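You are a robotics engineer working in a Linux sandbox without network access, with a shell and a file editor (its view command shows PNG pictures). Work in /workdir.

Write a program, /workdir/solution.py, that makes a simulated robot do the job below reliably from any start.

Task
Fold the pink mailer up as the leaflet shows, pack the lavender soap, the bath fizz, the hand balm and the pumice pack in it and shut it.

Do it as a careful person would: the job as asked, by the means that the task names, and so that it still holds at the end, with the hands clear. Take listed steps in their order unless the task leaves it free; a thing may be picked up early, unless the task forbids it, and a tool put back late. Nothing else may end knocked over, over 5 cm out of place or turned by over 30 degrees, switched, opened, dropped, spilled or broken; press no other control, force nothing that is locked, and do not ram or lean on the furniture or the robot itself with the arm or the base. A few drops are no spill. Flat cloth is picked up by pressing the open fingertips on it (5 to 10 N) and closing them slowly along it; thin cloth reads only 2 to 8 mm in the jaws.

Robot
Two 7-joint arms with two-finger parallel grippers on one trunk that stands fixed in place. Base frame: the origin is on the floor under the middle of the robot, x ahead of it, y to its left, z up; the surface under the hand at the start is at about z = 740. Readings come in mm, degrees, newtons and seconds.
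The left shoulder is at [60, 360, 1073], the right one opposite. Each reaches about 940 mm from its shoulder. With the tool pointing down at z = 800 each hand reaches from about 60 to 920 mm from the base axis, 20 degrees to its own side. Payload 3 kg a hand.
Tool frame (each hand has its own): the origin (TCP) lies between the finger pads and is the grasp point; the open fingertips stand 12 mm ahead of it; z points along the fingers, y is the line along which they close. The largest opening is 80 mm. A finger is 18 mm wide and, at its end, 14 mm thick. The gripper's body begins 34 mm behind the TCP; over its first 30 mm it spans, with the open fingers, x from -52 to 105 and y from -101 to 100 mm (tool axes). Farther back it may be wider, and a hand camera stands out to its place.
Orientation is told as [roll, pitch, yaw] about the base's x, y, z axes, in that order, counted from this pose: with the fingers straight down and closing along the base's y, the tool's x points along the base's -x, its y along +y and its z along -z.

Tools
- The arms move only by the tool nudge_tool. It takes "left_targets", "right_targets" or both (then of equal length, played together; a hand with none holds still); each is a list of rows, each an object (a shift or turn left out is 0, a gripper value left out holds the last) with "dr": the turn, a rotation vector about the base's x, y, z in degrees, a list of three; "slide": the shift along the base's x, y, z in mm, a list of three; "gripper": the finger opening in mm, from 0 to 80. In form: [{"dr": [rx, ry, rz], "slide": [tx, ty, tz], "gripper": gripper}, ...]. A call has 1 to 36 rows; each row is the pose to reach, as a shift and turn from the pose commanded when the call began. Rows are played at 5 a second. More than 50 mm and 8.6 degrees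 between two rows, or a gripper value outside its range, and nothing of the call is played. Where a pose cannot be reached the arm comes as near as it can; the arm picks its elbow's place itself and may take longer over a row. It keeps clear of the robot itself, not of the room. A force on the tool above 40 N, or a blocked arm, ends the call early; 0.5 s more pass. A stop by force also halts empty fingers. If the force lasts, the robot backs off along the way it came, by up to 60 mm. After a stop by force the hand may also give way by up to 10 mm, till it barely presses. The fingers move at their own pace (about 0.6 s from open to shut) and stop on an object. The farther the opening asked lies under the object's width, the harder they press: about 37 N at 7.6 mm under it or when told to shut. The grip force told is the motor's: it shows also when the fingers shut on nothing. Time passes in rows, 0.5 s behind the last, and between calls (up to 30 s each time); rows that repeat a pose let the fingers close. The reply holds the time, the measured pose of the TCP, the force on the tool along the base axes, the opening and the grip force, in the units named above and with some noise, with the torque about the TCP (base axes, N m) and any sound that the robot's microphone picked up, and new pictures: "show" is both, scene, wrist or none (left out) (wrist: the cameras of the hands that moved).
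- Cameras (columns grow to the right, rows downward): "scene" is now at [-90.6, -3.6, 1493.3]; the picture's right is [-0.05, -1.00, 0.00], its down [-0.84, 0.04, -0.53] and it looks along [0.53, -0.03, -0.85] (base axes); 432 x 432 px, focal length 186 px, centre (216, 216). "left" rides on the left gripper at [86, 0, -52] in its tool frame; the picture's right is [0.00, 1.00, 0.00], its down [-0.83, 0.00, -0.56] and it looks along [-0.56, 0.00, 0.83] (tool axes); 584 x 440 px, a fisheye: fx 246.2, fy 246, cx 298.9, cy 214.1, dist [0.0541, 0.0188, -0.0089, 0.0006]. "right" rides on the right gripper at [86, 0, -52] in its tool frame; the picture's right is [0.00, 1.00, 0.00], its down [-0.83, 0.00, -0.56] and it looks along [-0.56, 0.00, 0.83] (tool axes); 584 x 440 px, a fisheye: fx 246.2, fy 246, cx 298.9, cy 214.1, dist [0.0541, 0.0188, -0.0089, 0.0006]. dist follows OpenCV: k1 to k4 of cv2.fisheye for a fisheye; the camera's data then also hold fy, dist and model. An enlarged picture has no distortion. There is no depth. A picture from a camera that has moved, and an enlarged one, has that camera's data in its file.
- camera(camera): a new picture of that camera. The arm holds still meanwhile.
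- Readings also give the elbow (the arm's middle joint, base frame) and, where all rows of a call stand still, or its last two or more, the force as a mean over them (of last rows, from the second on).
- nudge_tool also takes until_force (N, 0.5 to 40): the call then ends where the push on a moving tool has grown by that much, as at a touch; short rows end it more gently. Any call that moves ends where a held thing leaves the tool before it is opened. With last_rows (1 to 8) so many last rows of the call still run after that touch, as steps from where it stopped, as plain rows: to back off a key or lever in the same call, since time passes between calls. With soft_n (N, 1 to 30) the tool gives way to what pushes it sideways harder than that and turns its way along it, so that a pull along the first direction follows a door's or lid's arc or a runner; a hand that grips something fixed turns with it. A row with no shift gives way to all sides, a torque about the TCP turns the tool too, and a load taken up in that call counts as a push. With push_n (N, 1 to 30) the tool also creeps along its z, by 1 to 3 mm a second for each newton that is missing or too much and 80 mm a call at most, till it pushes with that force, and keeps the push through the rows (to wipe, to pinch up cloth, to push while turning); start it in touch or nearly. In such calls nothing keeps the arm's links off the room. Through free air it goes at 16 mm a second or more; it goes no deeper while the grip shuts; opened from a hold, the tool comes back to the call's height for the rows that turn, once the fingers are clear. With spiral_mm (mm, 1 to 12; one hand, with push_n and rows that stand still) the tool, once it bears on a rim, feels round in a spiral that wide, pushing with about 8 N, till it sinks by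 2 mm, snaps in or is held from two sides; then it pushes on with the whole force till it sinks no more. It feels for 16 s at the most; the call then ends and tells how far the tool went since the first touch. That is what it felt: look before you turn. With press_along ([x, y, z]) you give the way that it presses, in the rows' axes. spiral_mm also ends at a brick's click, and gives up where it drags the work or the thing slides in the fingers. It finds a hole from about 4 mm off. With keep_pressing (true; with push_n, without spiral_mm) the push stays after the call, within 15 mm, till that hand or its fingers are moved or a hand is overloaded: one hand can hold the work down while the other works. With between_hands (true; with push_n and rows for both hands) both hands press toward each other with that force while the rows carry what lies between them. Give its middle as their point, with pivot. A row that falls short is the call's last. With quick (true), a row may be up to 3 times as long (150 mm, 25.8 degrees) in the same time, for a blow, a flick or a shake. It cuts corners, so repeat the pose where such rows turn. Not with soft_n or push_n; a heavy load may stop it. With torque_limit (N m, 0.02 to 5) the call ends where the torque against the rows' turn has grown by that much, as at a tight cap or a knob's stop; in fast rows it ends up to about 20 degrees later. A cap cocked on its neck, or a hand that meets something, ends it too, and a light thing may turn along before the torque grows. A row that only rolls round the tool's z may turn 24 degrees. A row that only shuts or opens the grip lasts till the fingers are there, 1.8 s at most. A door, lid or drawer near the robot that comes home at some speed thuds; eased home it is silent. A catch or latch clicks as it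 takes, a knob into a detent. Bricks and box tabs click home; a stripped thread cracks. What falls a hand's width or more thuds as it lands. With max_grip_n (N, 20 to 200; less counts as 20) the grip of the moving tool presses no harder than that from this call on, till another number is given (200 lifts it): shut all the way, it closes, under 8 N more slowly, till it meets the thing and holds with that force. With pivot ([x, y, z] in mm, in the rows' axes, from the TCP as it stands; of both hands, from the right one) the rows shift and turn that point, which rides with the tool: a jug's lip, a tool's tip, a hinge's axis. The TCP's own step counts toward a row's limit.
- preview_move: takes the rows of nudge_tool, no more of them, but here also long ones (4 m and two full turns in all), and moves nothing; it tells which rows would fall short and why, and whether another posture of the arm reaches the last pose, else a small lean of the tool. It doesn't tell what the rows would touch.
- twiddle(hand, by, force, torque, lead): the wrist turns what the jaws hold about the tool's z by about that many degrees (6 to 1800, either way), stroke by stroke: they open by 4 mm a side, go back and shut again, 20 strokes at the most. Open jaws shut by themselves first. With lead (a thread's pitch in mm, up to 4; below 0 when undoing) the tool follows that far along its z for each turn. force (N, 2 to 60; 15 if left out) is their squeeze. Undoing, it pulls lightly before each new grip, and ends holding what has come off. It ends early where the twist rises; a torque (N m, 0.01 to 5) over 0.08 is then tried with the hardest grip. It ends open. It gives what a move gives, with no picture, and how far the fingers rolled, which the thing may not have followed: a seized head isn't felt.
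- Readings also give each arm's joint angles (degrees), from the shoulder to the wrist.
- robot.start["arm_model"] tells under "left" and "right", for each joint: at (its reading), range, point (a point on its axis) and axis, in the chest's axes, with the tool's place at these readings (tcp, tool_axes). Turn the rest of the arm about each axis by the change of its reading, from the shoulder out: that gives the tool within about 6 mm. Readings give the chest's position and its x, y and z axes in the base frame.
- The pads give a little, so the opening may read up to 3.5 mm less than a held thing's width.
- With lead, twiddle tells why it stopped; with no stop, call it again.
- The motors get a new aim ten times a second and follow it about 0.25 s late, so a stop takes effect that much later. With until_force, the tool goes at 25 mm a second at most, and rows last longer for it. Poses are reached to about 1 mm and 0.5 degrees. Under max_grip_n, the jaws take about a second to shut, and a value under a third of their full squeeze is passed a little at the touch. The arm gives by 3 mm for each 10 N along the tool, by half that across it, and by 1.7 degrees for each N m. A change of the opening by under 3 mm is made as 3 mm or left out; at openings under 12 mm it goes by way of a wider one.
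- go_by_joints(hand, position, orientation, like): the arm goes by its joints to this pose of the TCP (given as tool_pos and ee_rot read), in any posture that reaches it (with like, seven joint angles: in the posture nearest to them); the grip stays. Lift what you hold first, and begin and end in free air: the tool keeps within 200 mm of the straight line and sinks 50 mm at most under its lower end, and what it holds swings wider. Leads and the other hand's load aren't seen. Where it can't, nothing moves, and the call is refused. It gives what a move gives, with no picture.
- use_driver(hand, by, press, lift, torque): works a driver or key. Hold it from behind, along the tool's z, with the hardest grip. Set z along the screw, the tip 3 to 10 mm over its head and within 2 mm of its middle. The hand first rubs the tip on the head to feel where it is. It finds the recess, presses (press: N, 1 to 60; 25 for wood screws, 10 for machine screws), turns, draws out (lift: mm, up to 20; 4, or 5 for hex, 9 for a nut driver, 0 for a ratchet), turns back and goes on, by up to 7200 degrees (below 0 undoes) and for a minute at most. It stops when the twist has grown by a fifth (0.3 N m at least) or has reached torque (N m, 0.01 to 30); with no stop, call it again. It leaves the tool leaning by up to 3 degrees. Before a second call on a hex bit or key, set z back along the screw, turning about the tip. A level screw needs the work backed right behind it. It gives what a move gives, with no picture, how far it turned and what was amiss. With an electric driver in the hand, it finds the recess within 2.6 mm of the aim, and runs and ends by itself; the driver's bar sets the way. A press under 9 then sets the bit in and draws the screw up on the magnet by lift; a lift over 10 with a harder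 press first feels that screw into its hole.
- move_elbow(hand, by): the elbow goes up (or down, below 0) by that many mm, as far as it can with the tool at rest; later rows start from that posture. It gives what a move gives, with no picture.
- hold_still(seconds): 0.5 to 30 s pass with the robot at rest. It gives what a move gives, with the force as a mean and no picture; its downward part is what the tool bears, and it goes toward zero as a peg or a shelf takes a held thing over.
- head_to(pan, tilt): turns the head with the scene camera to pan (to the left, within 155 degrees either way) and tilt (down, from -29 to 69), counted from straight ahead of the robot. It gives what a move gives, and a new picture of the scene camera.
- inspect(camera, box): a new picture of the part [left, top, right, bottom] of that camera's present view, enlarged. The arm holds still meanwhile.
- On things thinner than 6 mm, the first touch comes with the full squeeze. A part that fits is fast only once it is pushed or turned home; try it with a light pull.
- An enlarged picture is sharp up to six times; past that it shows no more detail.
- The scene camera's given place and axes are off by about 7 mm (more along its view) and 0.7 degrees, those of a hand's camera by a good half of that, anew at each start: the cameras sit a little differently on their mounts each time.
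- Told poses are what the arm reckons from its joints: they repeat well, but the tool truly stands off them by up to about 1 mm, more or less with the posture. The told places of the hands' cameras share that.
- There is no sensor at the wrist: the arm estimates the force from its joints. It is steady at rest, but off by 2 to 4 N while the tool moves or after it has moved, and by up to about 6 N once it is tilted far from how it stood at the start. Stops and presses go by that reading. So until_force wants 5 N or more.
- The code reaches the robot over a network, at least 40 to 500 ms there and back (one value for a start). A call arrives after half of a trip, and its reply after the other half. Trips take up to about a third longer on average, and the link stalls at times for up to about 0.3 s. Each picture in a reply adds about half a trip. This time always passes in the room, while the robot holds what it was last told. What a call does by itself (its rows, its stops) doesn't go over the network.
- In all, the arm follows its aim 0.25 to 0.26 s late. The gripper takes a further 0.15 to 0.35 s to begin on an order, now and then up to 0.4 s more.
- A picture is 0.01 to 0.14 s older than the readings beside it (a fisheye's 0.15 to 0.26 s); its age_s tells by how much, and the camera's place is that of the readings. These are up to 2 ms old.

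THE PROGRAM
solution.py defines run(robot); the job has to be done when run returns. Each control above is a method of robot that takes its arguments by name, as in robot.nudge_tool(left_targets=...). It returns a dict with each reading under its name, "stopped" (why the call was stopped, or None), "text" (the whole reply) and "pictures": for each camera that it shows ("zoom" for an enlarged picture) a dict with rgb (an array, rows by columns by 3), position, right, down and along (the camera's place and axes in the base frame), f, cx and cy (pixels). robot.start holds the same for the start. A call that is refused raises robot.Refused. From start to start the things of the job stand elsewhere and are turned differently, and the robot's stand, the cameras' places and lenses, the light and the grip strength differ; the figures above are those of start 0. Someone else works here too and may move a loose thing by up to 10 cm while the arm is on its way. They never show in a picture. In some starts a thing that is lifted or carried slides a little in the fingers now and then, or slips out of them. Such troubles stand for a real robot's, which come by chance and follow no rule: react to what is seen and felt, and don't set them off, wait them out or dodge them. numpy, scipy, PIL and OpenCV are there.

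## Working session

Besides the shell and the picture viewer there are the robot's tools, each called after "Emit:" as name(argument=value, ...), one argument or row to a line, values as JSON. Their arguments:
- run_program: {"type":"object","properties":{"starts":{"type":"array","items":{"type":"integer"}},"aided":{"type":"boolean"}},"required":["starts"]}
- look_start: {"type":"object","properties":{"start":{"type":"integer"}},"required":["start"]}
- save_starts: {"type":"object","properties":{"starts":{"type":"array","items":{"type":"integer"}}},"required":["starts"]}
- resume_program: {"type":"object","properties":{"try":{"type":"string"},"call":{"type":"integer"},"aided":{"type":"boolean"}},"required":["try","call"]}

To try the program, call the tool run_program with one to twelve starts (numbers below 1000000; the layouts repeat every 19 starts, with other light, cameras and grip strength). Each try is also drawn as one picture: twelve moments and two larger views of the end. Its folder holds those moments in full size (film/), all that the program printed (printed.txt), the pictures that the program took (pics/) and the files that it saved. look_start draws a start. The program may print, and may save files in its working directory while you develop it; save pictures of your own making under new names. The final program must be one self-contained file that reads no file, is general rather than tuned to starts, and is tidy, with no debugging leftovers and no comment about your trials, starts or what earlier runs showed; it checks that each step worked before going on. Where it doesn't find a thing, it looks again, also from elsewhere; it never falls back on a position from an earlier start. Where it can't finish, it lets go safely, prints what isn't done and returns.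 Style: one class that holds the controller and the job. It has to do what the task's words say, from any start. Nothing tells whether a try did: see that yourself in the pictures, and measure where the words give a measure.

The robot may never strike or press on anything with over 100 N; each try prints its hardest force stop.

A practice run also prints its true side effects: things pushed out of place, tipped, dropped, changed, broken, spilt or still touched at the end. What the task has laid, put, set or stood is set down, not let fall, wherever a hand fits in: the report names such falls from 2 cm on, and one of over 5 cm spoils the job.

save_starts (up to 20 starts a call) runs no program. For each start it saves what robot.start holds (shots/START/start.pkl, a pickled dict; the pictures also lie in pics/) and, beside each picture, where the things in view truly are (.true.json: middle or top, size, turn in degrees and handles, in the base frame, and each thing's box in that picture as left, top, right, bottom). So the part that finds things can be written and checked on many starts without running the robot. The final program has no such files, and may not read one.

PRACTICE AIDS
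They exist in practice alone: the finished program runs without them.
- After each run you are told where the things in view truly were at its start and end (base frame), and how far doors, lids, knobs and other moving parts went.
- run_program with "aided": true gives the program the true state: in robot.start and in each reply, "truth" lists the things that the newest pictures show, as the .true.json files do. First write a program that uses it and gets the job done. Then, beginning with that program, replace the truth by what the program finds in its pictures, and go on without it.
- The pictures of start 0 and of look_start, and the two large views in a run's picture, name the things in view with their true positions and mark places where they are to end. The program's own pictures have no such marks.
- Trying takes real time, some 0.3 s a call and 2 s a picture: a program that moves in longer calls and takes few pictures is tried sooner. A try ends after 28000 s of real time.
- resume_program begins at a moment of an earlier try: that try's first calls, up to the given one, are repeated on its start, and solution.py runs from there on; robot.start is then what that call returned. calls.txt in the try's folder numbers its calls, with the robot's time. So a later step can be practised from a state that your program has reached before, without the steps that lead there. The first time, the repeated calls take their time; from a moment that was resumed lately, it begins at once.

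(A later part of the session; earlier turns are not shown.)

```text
truly, at the start (base frame, mm): pink mailer middle [506.0, 132.0, 741.0], turned 100.0 degrees; lavender soap middle [560.0, 363.0, 749.0], turned -62.0 degrees; pink mailer inside top [502.0, 131.0, 743.0], turned 100.0 degrees; bath fizz middle [647.0, 332.0, 749.0], turned -91.0 degrees; hand balm middle [467.0, -217.0, 749.0], turned -176.0 degrees; pumice pack middle [583.0, -283.0, 749.0], turned 5.0 degrees; pink mailer right inner wall middle [473.0, 320.0, 741.0], turned to -0.0 degrees (shut 90.0, open 0.0); pink mailer right wall top middle [479.0, 289.0, 741.0], turned to -0.0 degrees (shut 90.0, open 0.0); pink mailer right outer wall middle [484.0, 257.0, 741.0], turned to -0.0 degrees (shut 90.0, open 0.0); pink mailer right back ear middle [408.0, 234.0, 741.0], turned to 0.0 degrees (shut 90.0, open 0.0); pink mailer right front ear middle [564.0, 261.0, 741.0], turned to -0.0 degrees (shut 90.0, open 0.0); pink mailer right lid wing middle [330.0, 211.0, 741.0], turned to 0.0 degrees (shut 90.0, open 0.0); pink mailer back wall middle [427.0, 118.0, 741.0], turned to -0.0 degrees (shut 90.0, open 0.0); pink mailer left lid wing middle [367.0, -2.0, 741.0], turned to 0.0 degrees (shut 90.0, open 0.0); pink mailer left back ear middle [448.0, 2.0, 741.0], turned to 0.0 degrees (shut 90.0, open 0.0); pink mailer front wall middle [585.0, 145.0, 741.0], turned to 0.0 degrees (shut 90.0, open 0.0)
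truly, at the end (base frame, mm): pink mailer middle [483.0, 3.0, 741.0], turned -92.0 degrees; pink mailer left wall top middle [485.0, 99.0, 800.0], turned to 90.1 degrees (shut 90.0, open 0.0); pink mailer right wall top middle [480.0, -92.0, 799.0], turned to 90.8 degrees (shut 90.0, open 0.0); pink mailer left outer wall middle [485.0, 102.0, 771.0], turned to 89.5 degrees (shut 90.0, open 0.0); pink mailer right outer wall middle [480.0, -95.0, 771.0], turned to 89.5 degrees (shut 90.0, open 0.0); pink mailer left inner wall middle [485.0, 95.0, 771.0], turned to 89.2 degrees (shut 90.0, open 0.0); pink mailer left lid wing middle [486.0, 87.0, 776.0], turned to 98.2 degrees (shut 90.0, open 0.0); pink mailer right inner wall middle [480.0, -88.0, 771.0], turned to 88.5 degrees (shut 90.0, open 0.0); pink mailer right lid wing middle [481.0, -79.0, 777.0], turned to 103.3 degrees (shut 90.0, open 0.0); pink mailer lid middle [483.0, 3.0, 797.0], turned to 91.5 degrees (shut 90.0, open 0.0); pink mailer front wall middle [431.0, 5.0, 770.0], turned to 89.2 degrees (shut 90.0, open 0.0); pink mailer tuck flap middle [434.0, 5.0, 769.0], turned to 88.1 degrees (shut 90.0, open 0.0); pink mailer back wall middle [534.0, 2.0, 771.0], turned to 91.2 degrees (shut 90.0, open 0.0)
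truly, parts that move: pink mailer right inner wall turns from 90 (shut) to 0 (open) degrees: -0 at the start, -0 to 111.1 on the way, 88.5 at the end; pink mailer right wall top turns from 90 (shut) to 0 (open) degrees: -0 at the start, -0 to 99.1 on the way, 90.8 at the end; pink mailer right outer wall turns from 90 (shut) to 0 (open) degrees: -0 at the start, -0 to 90.4 on the way, 89.5 at the end; pink mailer right back ear turns from 90 (shut) to 0 (open) degrees: 0 at the start, -0.8 to 147 on the way, 89.5 at the end; pink mailer right front ear turns from 90 (shut) to 0 (open) degrees: -0 at the start, -27.8 to 160.9 on the way, 89.4 at the end; pink mailer right lid wing turns from 90 (shut) to 0 (open) degrees: 0 at the start, 0 to 172 on the way, 103.3 at the end; pink mailer back wall turns from 90 (shut) to 0 (open) degrees: -0 at the start, -0.1 to 139.1 on the way, 91.2 at the end; pink mailer left lid wing turns from 90 (shut) to 0 (open) degrees: 0 at the start, -0.3 to 172 on the way, 98.2 at the end
The mailer is folded, packed and shut.

start 121: the program ran to its end; ended at 583 s after 350 calls; force stops 0; side effects: none; picture: runs/100_start121/film.png
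truly, at the start (base frame, mm): pink mailer middle [641.0, 56.0, 741.0], turned 116.0 degrees; lavender soap middle [417.0, 389.0, 749.0], turned 127.0 degrees; pink mailer inside top [637.0, 54.0, 743.0], turned 116.0 degrees; bath fizz middle [515.0, 353.0, 749.0], turned -28.0 degrees; hand balm middle [515.0, -260.0, 749.0], turned 18.0 degrees; pumice pack middle [787.0, -199.0, 749.0], turned -26.0 degrees; pink mailer right inner wall middle [557.0, 228.0, 741.0], turned to -0.0 degrees (shut 90.0, open 0.0); pink mailer right wall top middle [571.0, 200.0, 741.0], turned to -0.0 degrees (shut 90.0, open 0.0); pink mailer right outer wall middle [585.0, 170.0, 741.0], turned to -0.0 degrees (shut 90.0, open 0.0); pink mailer right front ear middle [661.0, 196.0, 741.0], turned to -0.0 degrees (shut 90.0, open 0.0); pink mailer right back ear middle [518.0, 127.0, 741.0], turned to 0.0 degrees (shut 90.0, open 0.0); pink mailer left back ear middle [621.0, -84.0, 741.0], turned to 0.0 degrees (shut 90.0, open 0.0); pink mailer left lid wing middle [544.0, -111.0, 741.0], turned to 0.0 degrees (shut 90.0, open 0.0); pink mailer left inner wall middle [724.0, -116.0, 741.0], turned to -0.0 degrees (shut 90.0, open 0.0); pink mailer left wall top middle [710.0, -88.0, 741.0], turned to -0.0 degrees (shut 90.0, open 0.0); pink mailer left outer wall middle [696.0, -59.0, 741.0], turned to -0.0 degrees (shut 90.0, open 0.0)
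truly, at the end (base frame, mm): pink mailer middle [482.0, 2.0, 741.0], turned -91.0 degrees; pink mailer left wall top middle [484.0, 98.0, 800.0], turned to 89.6 degrees (shut 90.0, open 0.0); pink mailer right wall top middle [480.0, -93.0, 799.0], turned to 90.6 degrees (shut 90.0, open 0.0); pink mailer left outer wall middle [484.0, 101.0, 771.0], turned to 89.5 degrees (shut 90.0, open 0.0); pink mailer right outer wall middle [480.0, -96.0, 771.0], turned to 89.5 degrees (shut 90.0, open 0.0); pink mailer right front ear middle [450.0, -92.0, 769.0], turned to 89.4 degrees (shut 90.0, open 0.0); pink mailer left inner wall middle [484.0, 94.0, 771.0], turned to 89.6 degrees (shut 90.0, open 0.0); pink mailer left lid wing middle [485.0, 87.0, 776.0], turned to 97.9 degrees (shut 90.0, open 0.0); pink mailer right inner wall middle [480.0, -89.0, 771.0], turned to 88.7 degrees (shut 90.0, open 0.0); pink mailer right lid wing middle [481.0, -80.0, 777.0], turned to 103.3 degrees (shut 90.0, open 0.0); pink mailer lid middle [482.0, 2.0, 797.0], turned to 91.5 degrees (shut 90.0, open 0.0); pink mailer front wall middle [430.0, 4.0, 770.0], turned to 89.3 degrees (shut 90.0, open 0.0); pink mailer tuck flap middle [433.0, 4.0, 769.0], turned to 88.0 degrees (shut 90.0, open 0.0); pink mailer back wall middle [533.0, 1.0, 771.0], turned to 91.2 degrees (shut 90.0, open 0.0)
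truly, parts that move: pink mailer right inner wall turns from 90 (shut) to 0 (open) degrees: -0 at the start, -0 to 108.2 on the way, 88.7 at the end; pink mailer right wall top turns from 90 (shut) to 0 (open) degrees: -0 at the start, -0 to 99.2 on the way, 90.6 at the end; pink mailer right outer wall turns from 90 (shut) to 0 (open) degrees: -0 at the start, -0 to 90.4 on the way, 89.5 at the end; pink mailer right front ear turns from 90 (shut) to 0 (open) degrees: -0 at the start, -32.3 to 162 on the way, 89.4 at the end; pink mailer right back ear turns from 90 (shut) to 0 (open) degrees: 0 at the start, -7.1 to 146.3 on the way, 89.5 at the end; pink mailer left back ear turns from 90 (shut) to 0 (open) degrees: 0 at the start, -7.1 to 153.5 on the way, 89.4 at the end; pink mailer left lid wing turns from 90 (shut) to 0 (open) degrees: 0 at the start, -0.1 to 170.4 on the way, 97.9 at the end; pink mailer left inner wall turns from 90 (shut) to 0 (open) degrees: -0 at the start, -0 to 106.7 on the way, 89.6 at the end
Could not put the gifts aside: the pumice pack is not between the fingers
Could not pack the bath fizz: stopped in row 7 (left hand): the held thing left the tool; the commanded pose is now the measured one
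The mailer is folded, packed and shut.

start 122: the program ran to its end; ended at 592 s after 315 calls; force stops 0; side effects: none; picture: runs/100_start122/film.png
truly, at the start (base frame, mm): pink mailer middle [509.0, 28.0, 741.0], turned -34.0 degrees; lavender soap middle [390.0, 298.0, 749.0], turned -178.0 degrees; pink mailer inside top [512.0, 31.0, 743.0], turned -34.0 degrees; bath fizz middle [521.0, 315.0, 749.0], turned -41.0 degrees; hand balm middle [631.0, -325.0, 749.0], turned 176.0 degrees; pumice pack middle [399.0, -324.0, 749.0], turned 9.0 degrees; pink mailer left lid wing middle [508.0, 221.0, 741.0], turned to 0.0 degrees (shut 90.0, open 0.0); pink mailer tuck flap middle [640.0, 223.0, 741.0], turned to -0.0 degrees (shut 90.0, open 0.0); pink mailer lid middle [598.0, 161.0, 741.0], turned to -0.0 degrees (shut 90.0, open 0.0); pink mailer left back ear middle [456.0, 159.0, 741.0], turned to 0.0 degrees (shut 90.0, open 0.0); pink mailer right front ear middle [563.0, -103.0, 741.0], turned to -0.0 degrees (shut 90.0, open 0.0); pink mailer back wall middle [554.0, 95.0, 741.0], turned to -0.0 degrees (shut 90.0, open 0.0); pink mailer front wall middle [465.0, -39.0, 741.0], turned to 0.0 degrees (shut 90.0, open 0.0); pink mailer right lid wing middle [688.0, 101.0, 741.0], turned to 0.0 degrees (shut 90.0, open 0.0); pink mailer left outer wall middle [403.0, 99.0, 741.0], turned to -0.0 degrees (shut 90.0, open 0.0); pink mailer left wall top middle [376.0, 117.0, 741.0], turned to -0.0 degrees (shut 90.0, open 0.0)
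truly, at the end (base frame, mm): pink mailer middle [467.0, 3.0, 741.0], turned -89.0 degrees; pink mailer left wall top middle [466.0, 98.0, 800.0], turned to 90.3 degrees (shut 90.0, open 0.0); pink mailer right wall top middle [469.0, -92.0, 800.0], turned to 90.2 degrees (shut 90.0, open 0.0); pink mailer left outer wall middle [465.0, 102.0, 771.0], turned to 89.5 degrees (shut 90.0, open 0.0); pink mailer right outer wall middle [469.0, -95.0, 771.0], turned to 89.5 degrees (shut 90.0, open 0.0); pink mailer left inner wall middle [466.0, 94.0, 771.0], turned to 89.0 degrees (shut 90.0, open 0.0); pink mailer right front ear middle [440.0, -93.0, 769.0], turned to 89.4 degrees (shut 90.0, open 0.0); pink mailer left lid wing middle [467.0, 87.0, 776.0], turned to 98.0 degrees (shut 90.0, open 0.0); pink mailer right inner wall middle [469.0, -88.0, 771.0], turned to 89.1 degrees (shut 90.0, open 0.0); pink mailer right lid wing middle [470.0, -79.0, 777.0], turned to 103.3 degrees (shut 90.0, open 0.0); pink mailer lid middle [468.0, 3.0, 797.0], turned to 91.5 degrees (shut 90.0, open 0.0); pink mailer front wall middle [416.0, 2.0, 770.0], turned to 89.3 degrees (shut 90.0, open 0.0); pink mailer tuck flap middle [419.0, 2.0, 769.0], turned to 88.0 degrees (shut 90.0, open 0.0); pink mailer back wall middle [518.0, 4.0, 771.0], turned to 91.2 degrees (shut 90.0, open 0.0)
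truly, parts that move: pink mailer left lid wing turns from 90 (shut) to 0 (open) degrees: 0 at the start, -0.7 to 171.1 on the way, 98 at the end; pink mailer tuck flap turns from 90 (shut) to 0 (open) degrees: -0 at the start, -0 to 113.4 on the way, 88 at the end; pink mailer lid turns from 90 (shut) to 0 (open) degrees: -0 at the start, -27.2 to 91.5 on the way, 91.5 at the end; pink mailer left back ear turns from 90 (shut) to 0 (open) degrees: 0 at the start, -1 to 146 on the way, 89.5 at the end; pink mailer right front ear turns from 90 (shut) to 0 (open) degrees: -0 at the start, -27.8 to 166.5 on the way, 89.4 at the end; pink mailer back wall turns from 90 (shut) to 0 (open) degrees: -0 at the start, -0 to 140.6 on the way, 91.2 at the end; pink mailer front wall turns from 90 (shut) to 0 (open) degrees: 0 at the start, 0 to 148.3 on the way, 89.3 at the end; pink mailer right lid wing turns from 90 (shut) to 0 (open) degrees: 0 at the start, 0 to 172 on the way, 103.3 at the end
The mailer is folded, packed and shut.

start 123: the program ran to its end; ended at 622 s after 324 calls; force stops 0; side effects: none; picture: runs/100_start123/film.png
truly, at the start (base frame, mm): pink mailer middle [453.0, 72.0, 741.0], turned -116.0 degrees; lavender soap middle [398.0, 348.0, 749.0], turned 56.0 degrees; pink mailer inside top [456.0, 71.0, 743.0], turned -116.0 degrees; bath fizz middle [505.0, 395.0, 749.0], turned 9.0 degrees; hand balm middle [417.0, -242.0, 749.0], turned -168.0 degrees; pumice pack middle [494.0, -249.0, 749.0], turned 83.0 degrees; pink mailer left inner wall middle [535.0, 245.0, 741.0], turned to -0.0 degrees (shut 90.0, open 0.0); pink mailer left wall top middle [521.0, 217.0, 741.0], turned to -0.0 degrees (shut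 90.0, open 0.0); pink mailer right back ear middle [473.0, -68.0, 741.0], turned to 0.0 degrees (shut 90.0, open 0.0); pink mailer left outer wall middle [507.0, 187.0, 741.0], turned to -0.0 degrees (shut 90.0, open 0.0); pink mailer right lid wing middle [550.0, -94.0, 741.0], turned to 0.0 degrees (shut 90.0, open 0.0); pink mailer right outer wall middle [398.0, -43.0, 741.0], turned to -0.0 degrees (shut 90.0, open 0.0); pink mailer right wall top middle [384.0, -72.0, 741.0], turned to -0.0 degrees (shut 90.0, open 0.0); pink mailer left front ear middle [432.0, 212.0, 741.0], turned to -0.0 degrees (shut 90.0, open 0.0); pink mailer left back ear middle [574.0, 144.0, 741.0], turned to 0.0 degrees (shut 90.0, open 0.0); pink mailer right inner wall middle [370.0, -100.0, 741.0], turned to -0.0 degrees (shut 90.0, open 0.0)
truly, at the end (base frame, mm): pink mailer middle [470.0, 2.0, 741.0], turned -87.0 degrees; pink mailer left wall top middle [466.0, 97.0, 800.0], turned to 90.0 degrees (shut 90.0, open 0.0); pink mailer right wall top middle [475.0, -93.0, 800.0], turned to 90.0 degrees (shut 90.0, open 0.0); pink mailer left outer wall middle [465.0, 101.0, 771.0], turned to 89.5 degrees (shut 90.0, open 0.0); pink mailer right outer wall middle [475.0, -96.0, 771.0], turned to 89.5 degrees (shut 90.0, open 0.0); pink mailer left inner wall middle [466.0, 93.0, 771.0], turned to 89.3 degrees (shut 90.0, open 0.0); pink mailer left lid wing middle [467.0, 86.0, 776.0], turned to 98.7 degrees (shut 90.0, open 0.0); pink mailer right inner wall middle [475.0, -89.0, 771.0], turned to 89.3 degrees (shut 90.0, open 0.0); pink mailer right lid wing middle [475.0, -80.0, 777.0], turned to 103.3 degrees (shut 90.0, open 0.0); pink mailer lid middle [471.0, 2.0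, 797.0], turned to 91.5 degrees (shut 90.0, open 0.0); pink mailer front wall middle [418.0, 0.0, 770.0], turned to 89.2 degrees (shut 90.0, open 0.0); pink mailer tuck flap middle [421.0, 0.0, 769.0], turned to 88.1 degrees (shut 90.0, open 0.0); pink mailer back wall middle [521.0, 5.0, 771.0], turned to 91.2 degrees (shut 90.0, open 0.0)
truly, parts that move: pink mailer left inner wall turns from 90 (shut) to 0 (open) degrees: -0 at the start, -0 to 108.7 on the way, 89.3 at the end; pink mailer left wall top turns from 90 (shut) to 0 (open) degrees: -0 at the start, -0 to 99 on the way, 90 at the end; pink mailer right back ear turns from 90 (shut) to 0 (open) degrees: 0 at the start, -5.4 to 144.8 on the way, 89.5 at the end; pink mailer left outer wall turns from 90 (shut) to 0 (open) degrees: -0 at the start, -0 to 90.5 on the way, 89.5 at the end; pink mailer right lid wing turns from 90 (shut) to 0 (open) degrees: 0 at the start, -0.7 to 172 on the way, 103.3 at the end; pink mailer right outer wall turns from 90 (shut) to 0 (open) degrees: -0 at the start, -0 to 90.4 on the way, 89.5 at the end; pink mailer right wall top turns from 90 (shut) to 0 (open) degrees: -0 at the start, -0 to 99.1 on the way, 90 at the end; pink mailer left front ear turns from 90 (shut) to 0 (open) degrees: -0 at the start, -33 to 165.7 on the way, 89.4 at the end
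Could not put the gifts aside: the bath fizz is not between the fingers
The mailer is folded, packed and shut.
```

```bash
cd /workdir && cmp solution.py dev/solution_100.py && echo same && wc -l solution.py && python -c "import ast;ast.parse(open('solution.py').read());print('ok')" && ls runs | tail -15 && grep -n -i -E "open\(|pickle|truth|imwrite|start [0-9]|trial|debug" solution.py
```

```text
same
1385 solution.py
ok
099_start52
099_start71
099_start87
100_start112
100_start113
100_start114
100_start115
100_start116
100_start117
100_start118
100_start119
100_start120
100_start121
100_start122
100_start123
```

View /workdir/runs/100_start117/film.png

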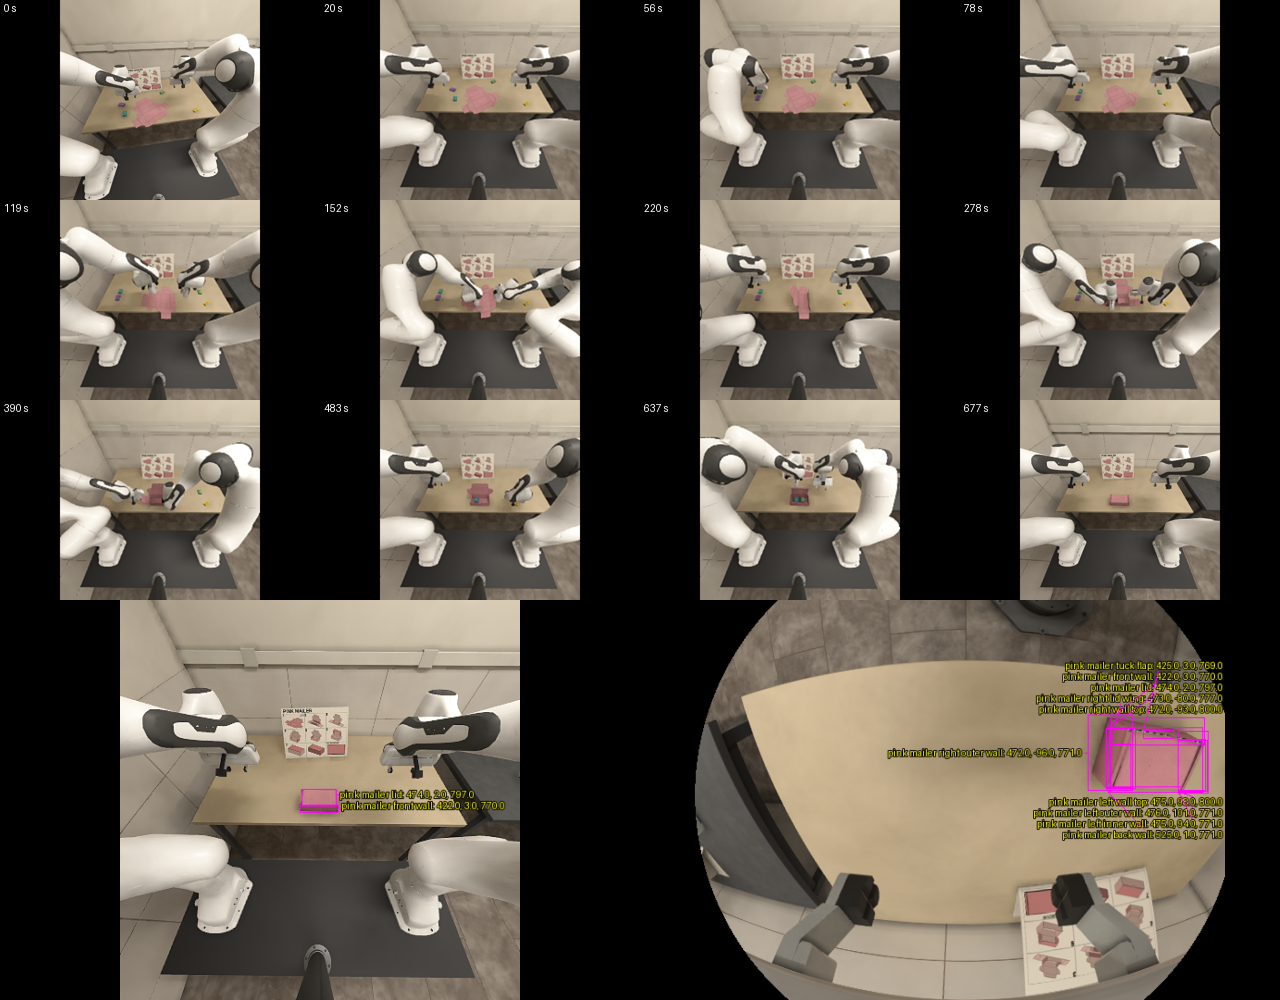

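```bash
cd /workdir && ls runs/100_start117 runs/100_start117/film && for d in runs/100_start1*; do echo "== $d"; cat $d/printed.txt | cut -c1-200; done
```

```text
runs/100_start117:
calls.txt
film
film.png
pics
printed.txt
solution.py

runs/100_start117/film:
00_0s.png
01_20s.png
02_56s.png
03_78s.png
04_119s.png
05_152s.png
06_220s.png
07_278s.png
08_390s.png
09_483s.png
10_637s.png
11_677s.png
== runs/100_start112
The mailer is folded, packed and shut.
== runs/100_start113
Could not put the gifts aside: the fingers met something
The mailer is folded, packed and shut.
== runs/100_start114
Could not put the gifts aside: the lavender soap is not between the fingers
Could not pack the bath fizz: stopped in row 4 (left hand): the held thing left the tool; the commanded pose is now the measured one
The mailer is folded, packed and shut.
== runs/100_start115
Could not raise the front and back walls: stopped in row 18 (right hand): the force on the tool passed its limit at 40 N (the readings are from after the stop); the commanded pose is now the measured 
The mailer is folded, packed and shut.
== runs/100_start116
The mailer is folded, packed and shut.
== runs/100_start117
Could not pack the hand balm: stopped in row 6 (right hand): the held thing left the tool; the commanded pose is now the measured one
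Could not pack the pumice pack: stopped in row 12 (right hand): the held thing left the tool; the commanded pose is now the measured one
The mailer is folded, packed and shut.
== runs/100_start118
The mailer is folded, packed and shut.
== runs/100_start119
The mailer is folded, packed and shut.
== runs/100_start120
The mailer is folded, packed and shut.
== runs/100_start121
Could not put the gifts aside: the pumice pack is not between the fingers
Could not pack the bath fizz: stopped in row 7 (left hand): the held thing left the tool; the commanded pose is now the measured one
The mailer is folded, packed and shut.
== runs/100_start122
The mailer is folded, packed and shut.
== runs/100_start123
Could not put the gifts aside: the bath fizz is not between the fingers
The mailer is folded, packed and shut.
```

```bash
cd /workdir && python - <<'E'
from PIL import Image, ImageDraw
import glob
ds=sorted(glob.glob('runs/100_start1*'))
W=Image.new('RGB',(4*400,3*260))
for i,d in enumerate(ds):
    im=Image.open(d+'/film.png').convert('RGB').crop((120,660,520,920))
    ImageDraw.Draw(im).text((5,5),d[-3:],fill=(255,0,0))
    W.paste(im,((i%4)*400,(i//4)*260))
W.save('dev/ends_100.png')
E
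```

```text
(no output)
```

View /workdir/dev/ends_100.png

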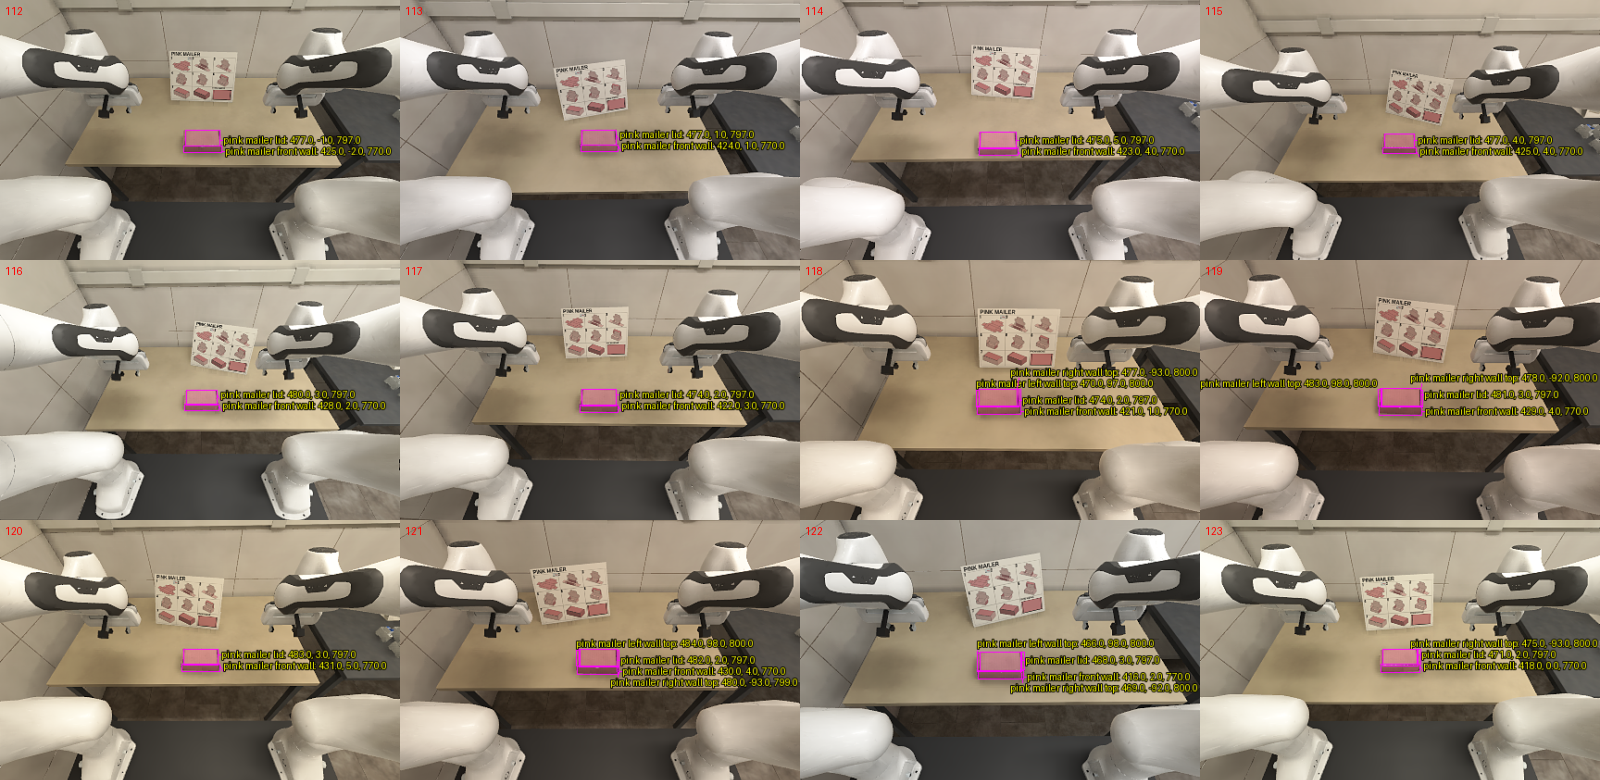

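```bash
cd /workdir && for d in runs/100_start1*; do cmp -s solution.py $d/solution.py && echo "$d same" || echo "$d DIFFERS"; done; grep -n -E "^(class|def|import|from) " solution.py; tail -60 solution.py
```

```text
runs/100_start112 same
runs/100_start113 same
runs/100_start114 same
runs/100_start115 same
runs/100_start116 same
runs/100_start117 same
runs/100_start118 same
runs/100_start119 same
runs/100_start120 same
runs/100_start121 same
runs/100_start122 same
runs/100_start123 same
7:import itertools
8:import re
9:from functools import partial
11:import cv2
12:import numpy as np
13:from scipy.ndimage import maximum_filter1d
14:from scipy.spatial.transform import Rotation
41:def sin(a):
45:def cos(a):
49:def wrap(a):
53:def unit(v):
58:def turn(axis, angle):
62:def frame(position=(0, 0, 0), axes=np.eye(3)):
68:def about(point, axis, angle):
73:def on_table(x, y, yaw):
77:def moved(M, points):
81:def upright(x, y, height, yaw=0, lean=0):
86:def elbow_room(x, y, yaw):
93:def pointing(target, way=-UP, camera=-Y_AXIS, spot=(0, 0, 12)):
101:def leaning(x, y, z, tilt, facing=1, spot=(-7.5, 0, 11.5)):
106:def on_front(height, angle=90, x=-70):
111:def on_lid(back, lid, out=0, down=0):
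118:def on_wing(x, y, z=124):
123:def one_finger(x, y, z, tilt=0):
128:def ear_sweep(wall, height, tilt, stations):
138:def at_side(x, z, tilt=0, gap=0, thick=14):
143:def blend(start, end, hand, count):
155:def difference(start, end):
160:def rows_needed(start, end, hand, step):
166:def need(condition, trouble):
171:def blank():
204:def edge_samples(step=7):
219:def carried_by(name):
224:def unfold(place, folds):
234:def first_hit(frames, eye, points):
247:def project(view, points):
260:def eye_of(view):
264:def sample(image, pixels, outside=0):
270:def plane(xs, ys, z=TABLE):
274:def chroma(rgb):
279:def rays_of(view, pixels):
291:class MailerPacker:
1384:def run(robot):
        self.mirror(1)
        hand = self.holder
        if self.folds['lid'] < 58:
            need(self.folds['lid'] < 20, 'the tuck is outside the box')
            self.tuck_in()
        else:
            self.move(hand, on_top(68, 28, -80))
        self.move(hand, on_top(68, 28), on_top(68, 28), on_top(74, 20), on_top(81, 10), on_top(87, 0),
                  step=6, until_force=25)
        self.move(hand, on_top(90, 0, 8), step=2, until_force=20)
        self.wait(3)
        pressed_to = self.tip_height(hand)
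        self.rise(hand, 60, step=10)
        self.home()
        self.expect('lid', 70, 25)
        self.expect('tuck', 88)
        self.look()
        need(pressed_to < 60.5 and self.folds['lid'] > 78, 'the lid is not down')

    # The whole job

    def insist(self, what, step, tries=5):
        """Tries a step a few times. Each step starts and ends with the mailer freshly seen."""
        for attempt in range(tries):
            try:
                if attempt and self.place.any():
                    self.look()
                step()
                return True
            except (RuntimeError, self.robot.Refused) as trouble:
                print(f'Could not {what}: {trouble}')
                self.let_go()
        return False

    def steps_of_job(self):
        return [('find the mailer', self.take_stock),
                ('put the gifts aside', self.clear_table, 14),
                ('lay the card out', self.lay_out),
                ('raise the front and back walls', self.raise_walls, 10),
                ('turn the mailer round', self.turn_round),
                ('fold in the first front ear', self.fold_front_ear),
                ('fold in the first back ear', self.fold_back_ear),
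                ('fold up the first side', self.first_side),
                ('fold in the second front ear', self.fold_front_ear),
                ('fold in the second back ear', self.fold_back_ear),
                ('fold up the second side', self.second_side),
                *((f'pack the {name}', partial(self.pack, name), 10) for name in GIFTS),
                ('crease the wings and the tuck', self.fold_flaps),
                ('shut the lid', self.shut)]

    def run(self):
        steps = self.steps_of_job()
        while steps and self.insist(*steps[0]):
            del steps[0]
        left = '; '.join(step[0] for step in steps)
        print(f'Not done: {left}' if left else 'The mailer is folded, packed and shut.')


def run(robot):
    MailerPacker(robot).run()
```

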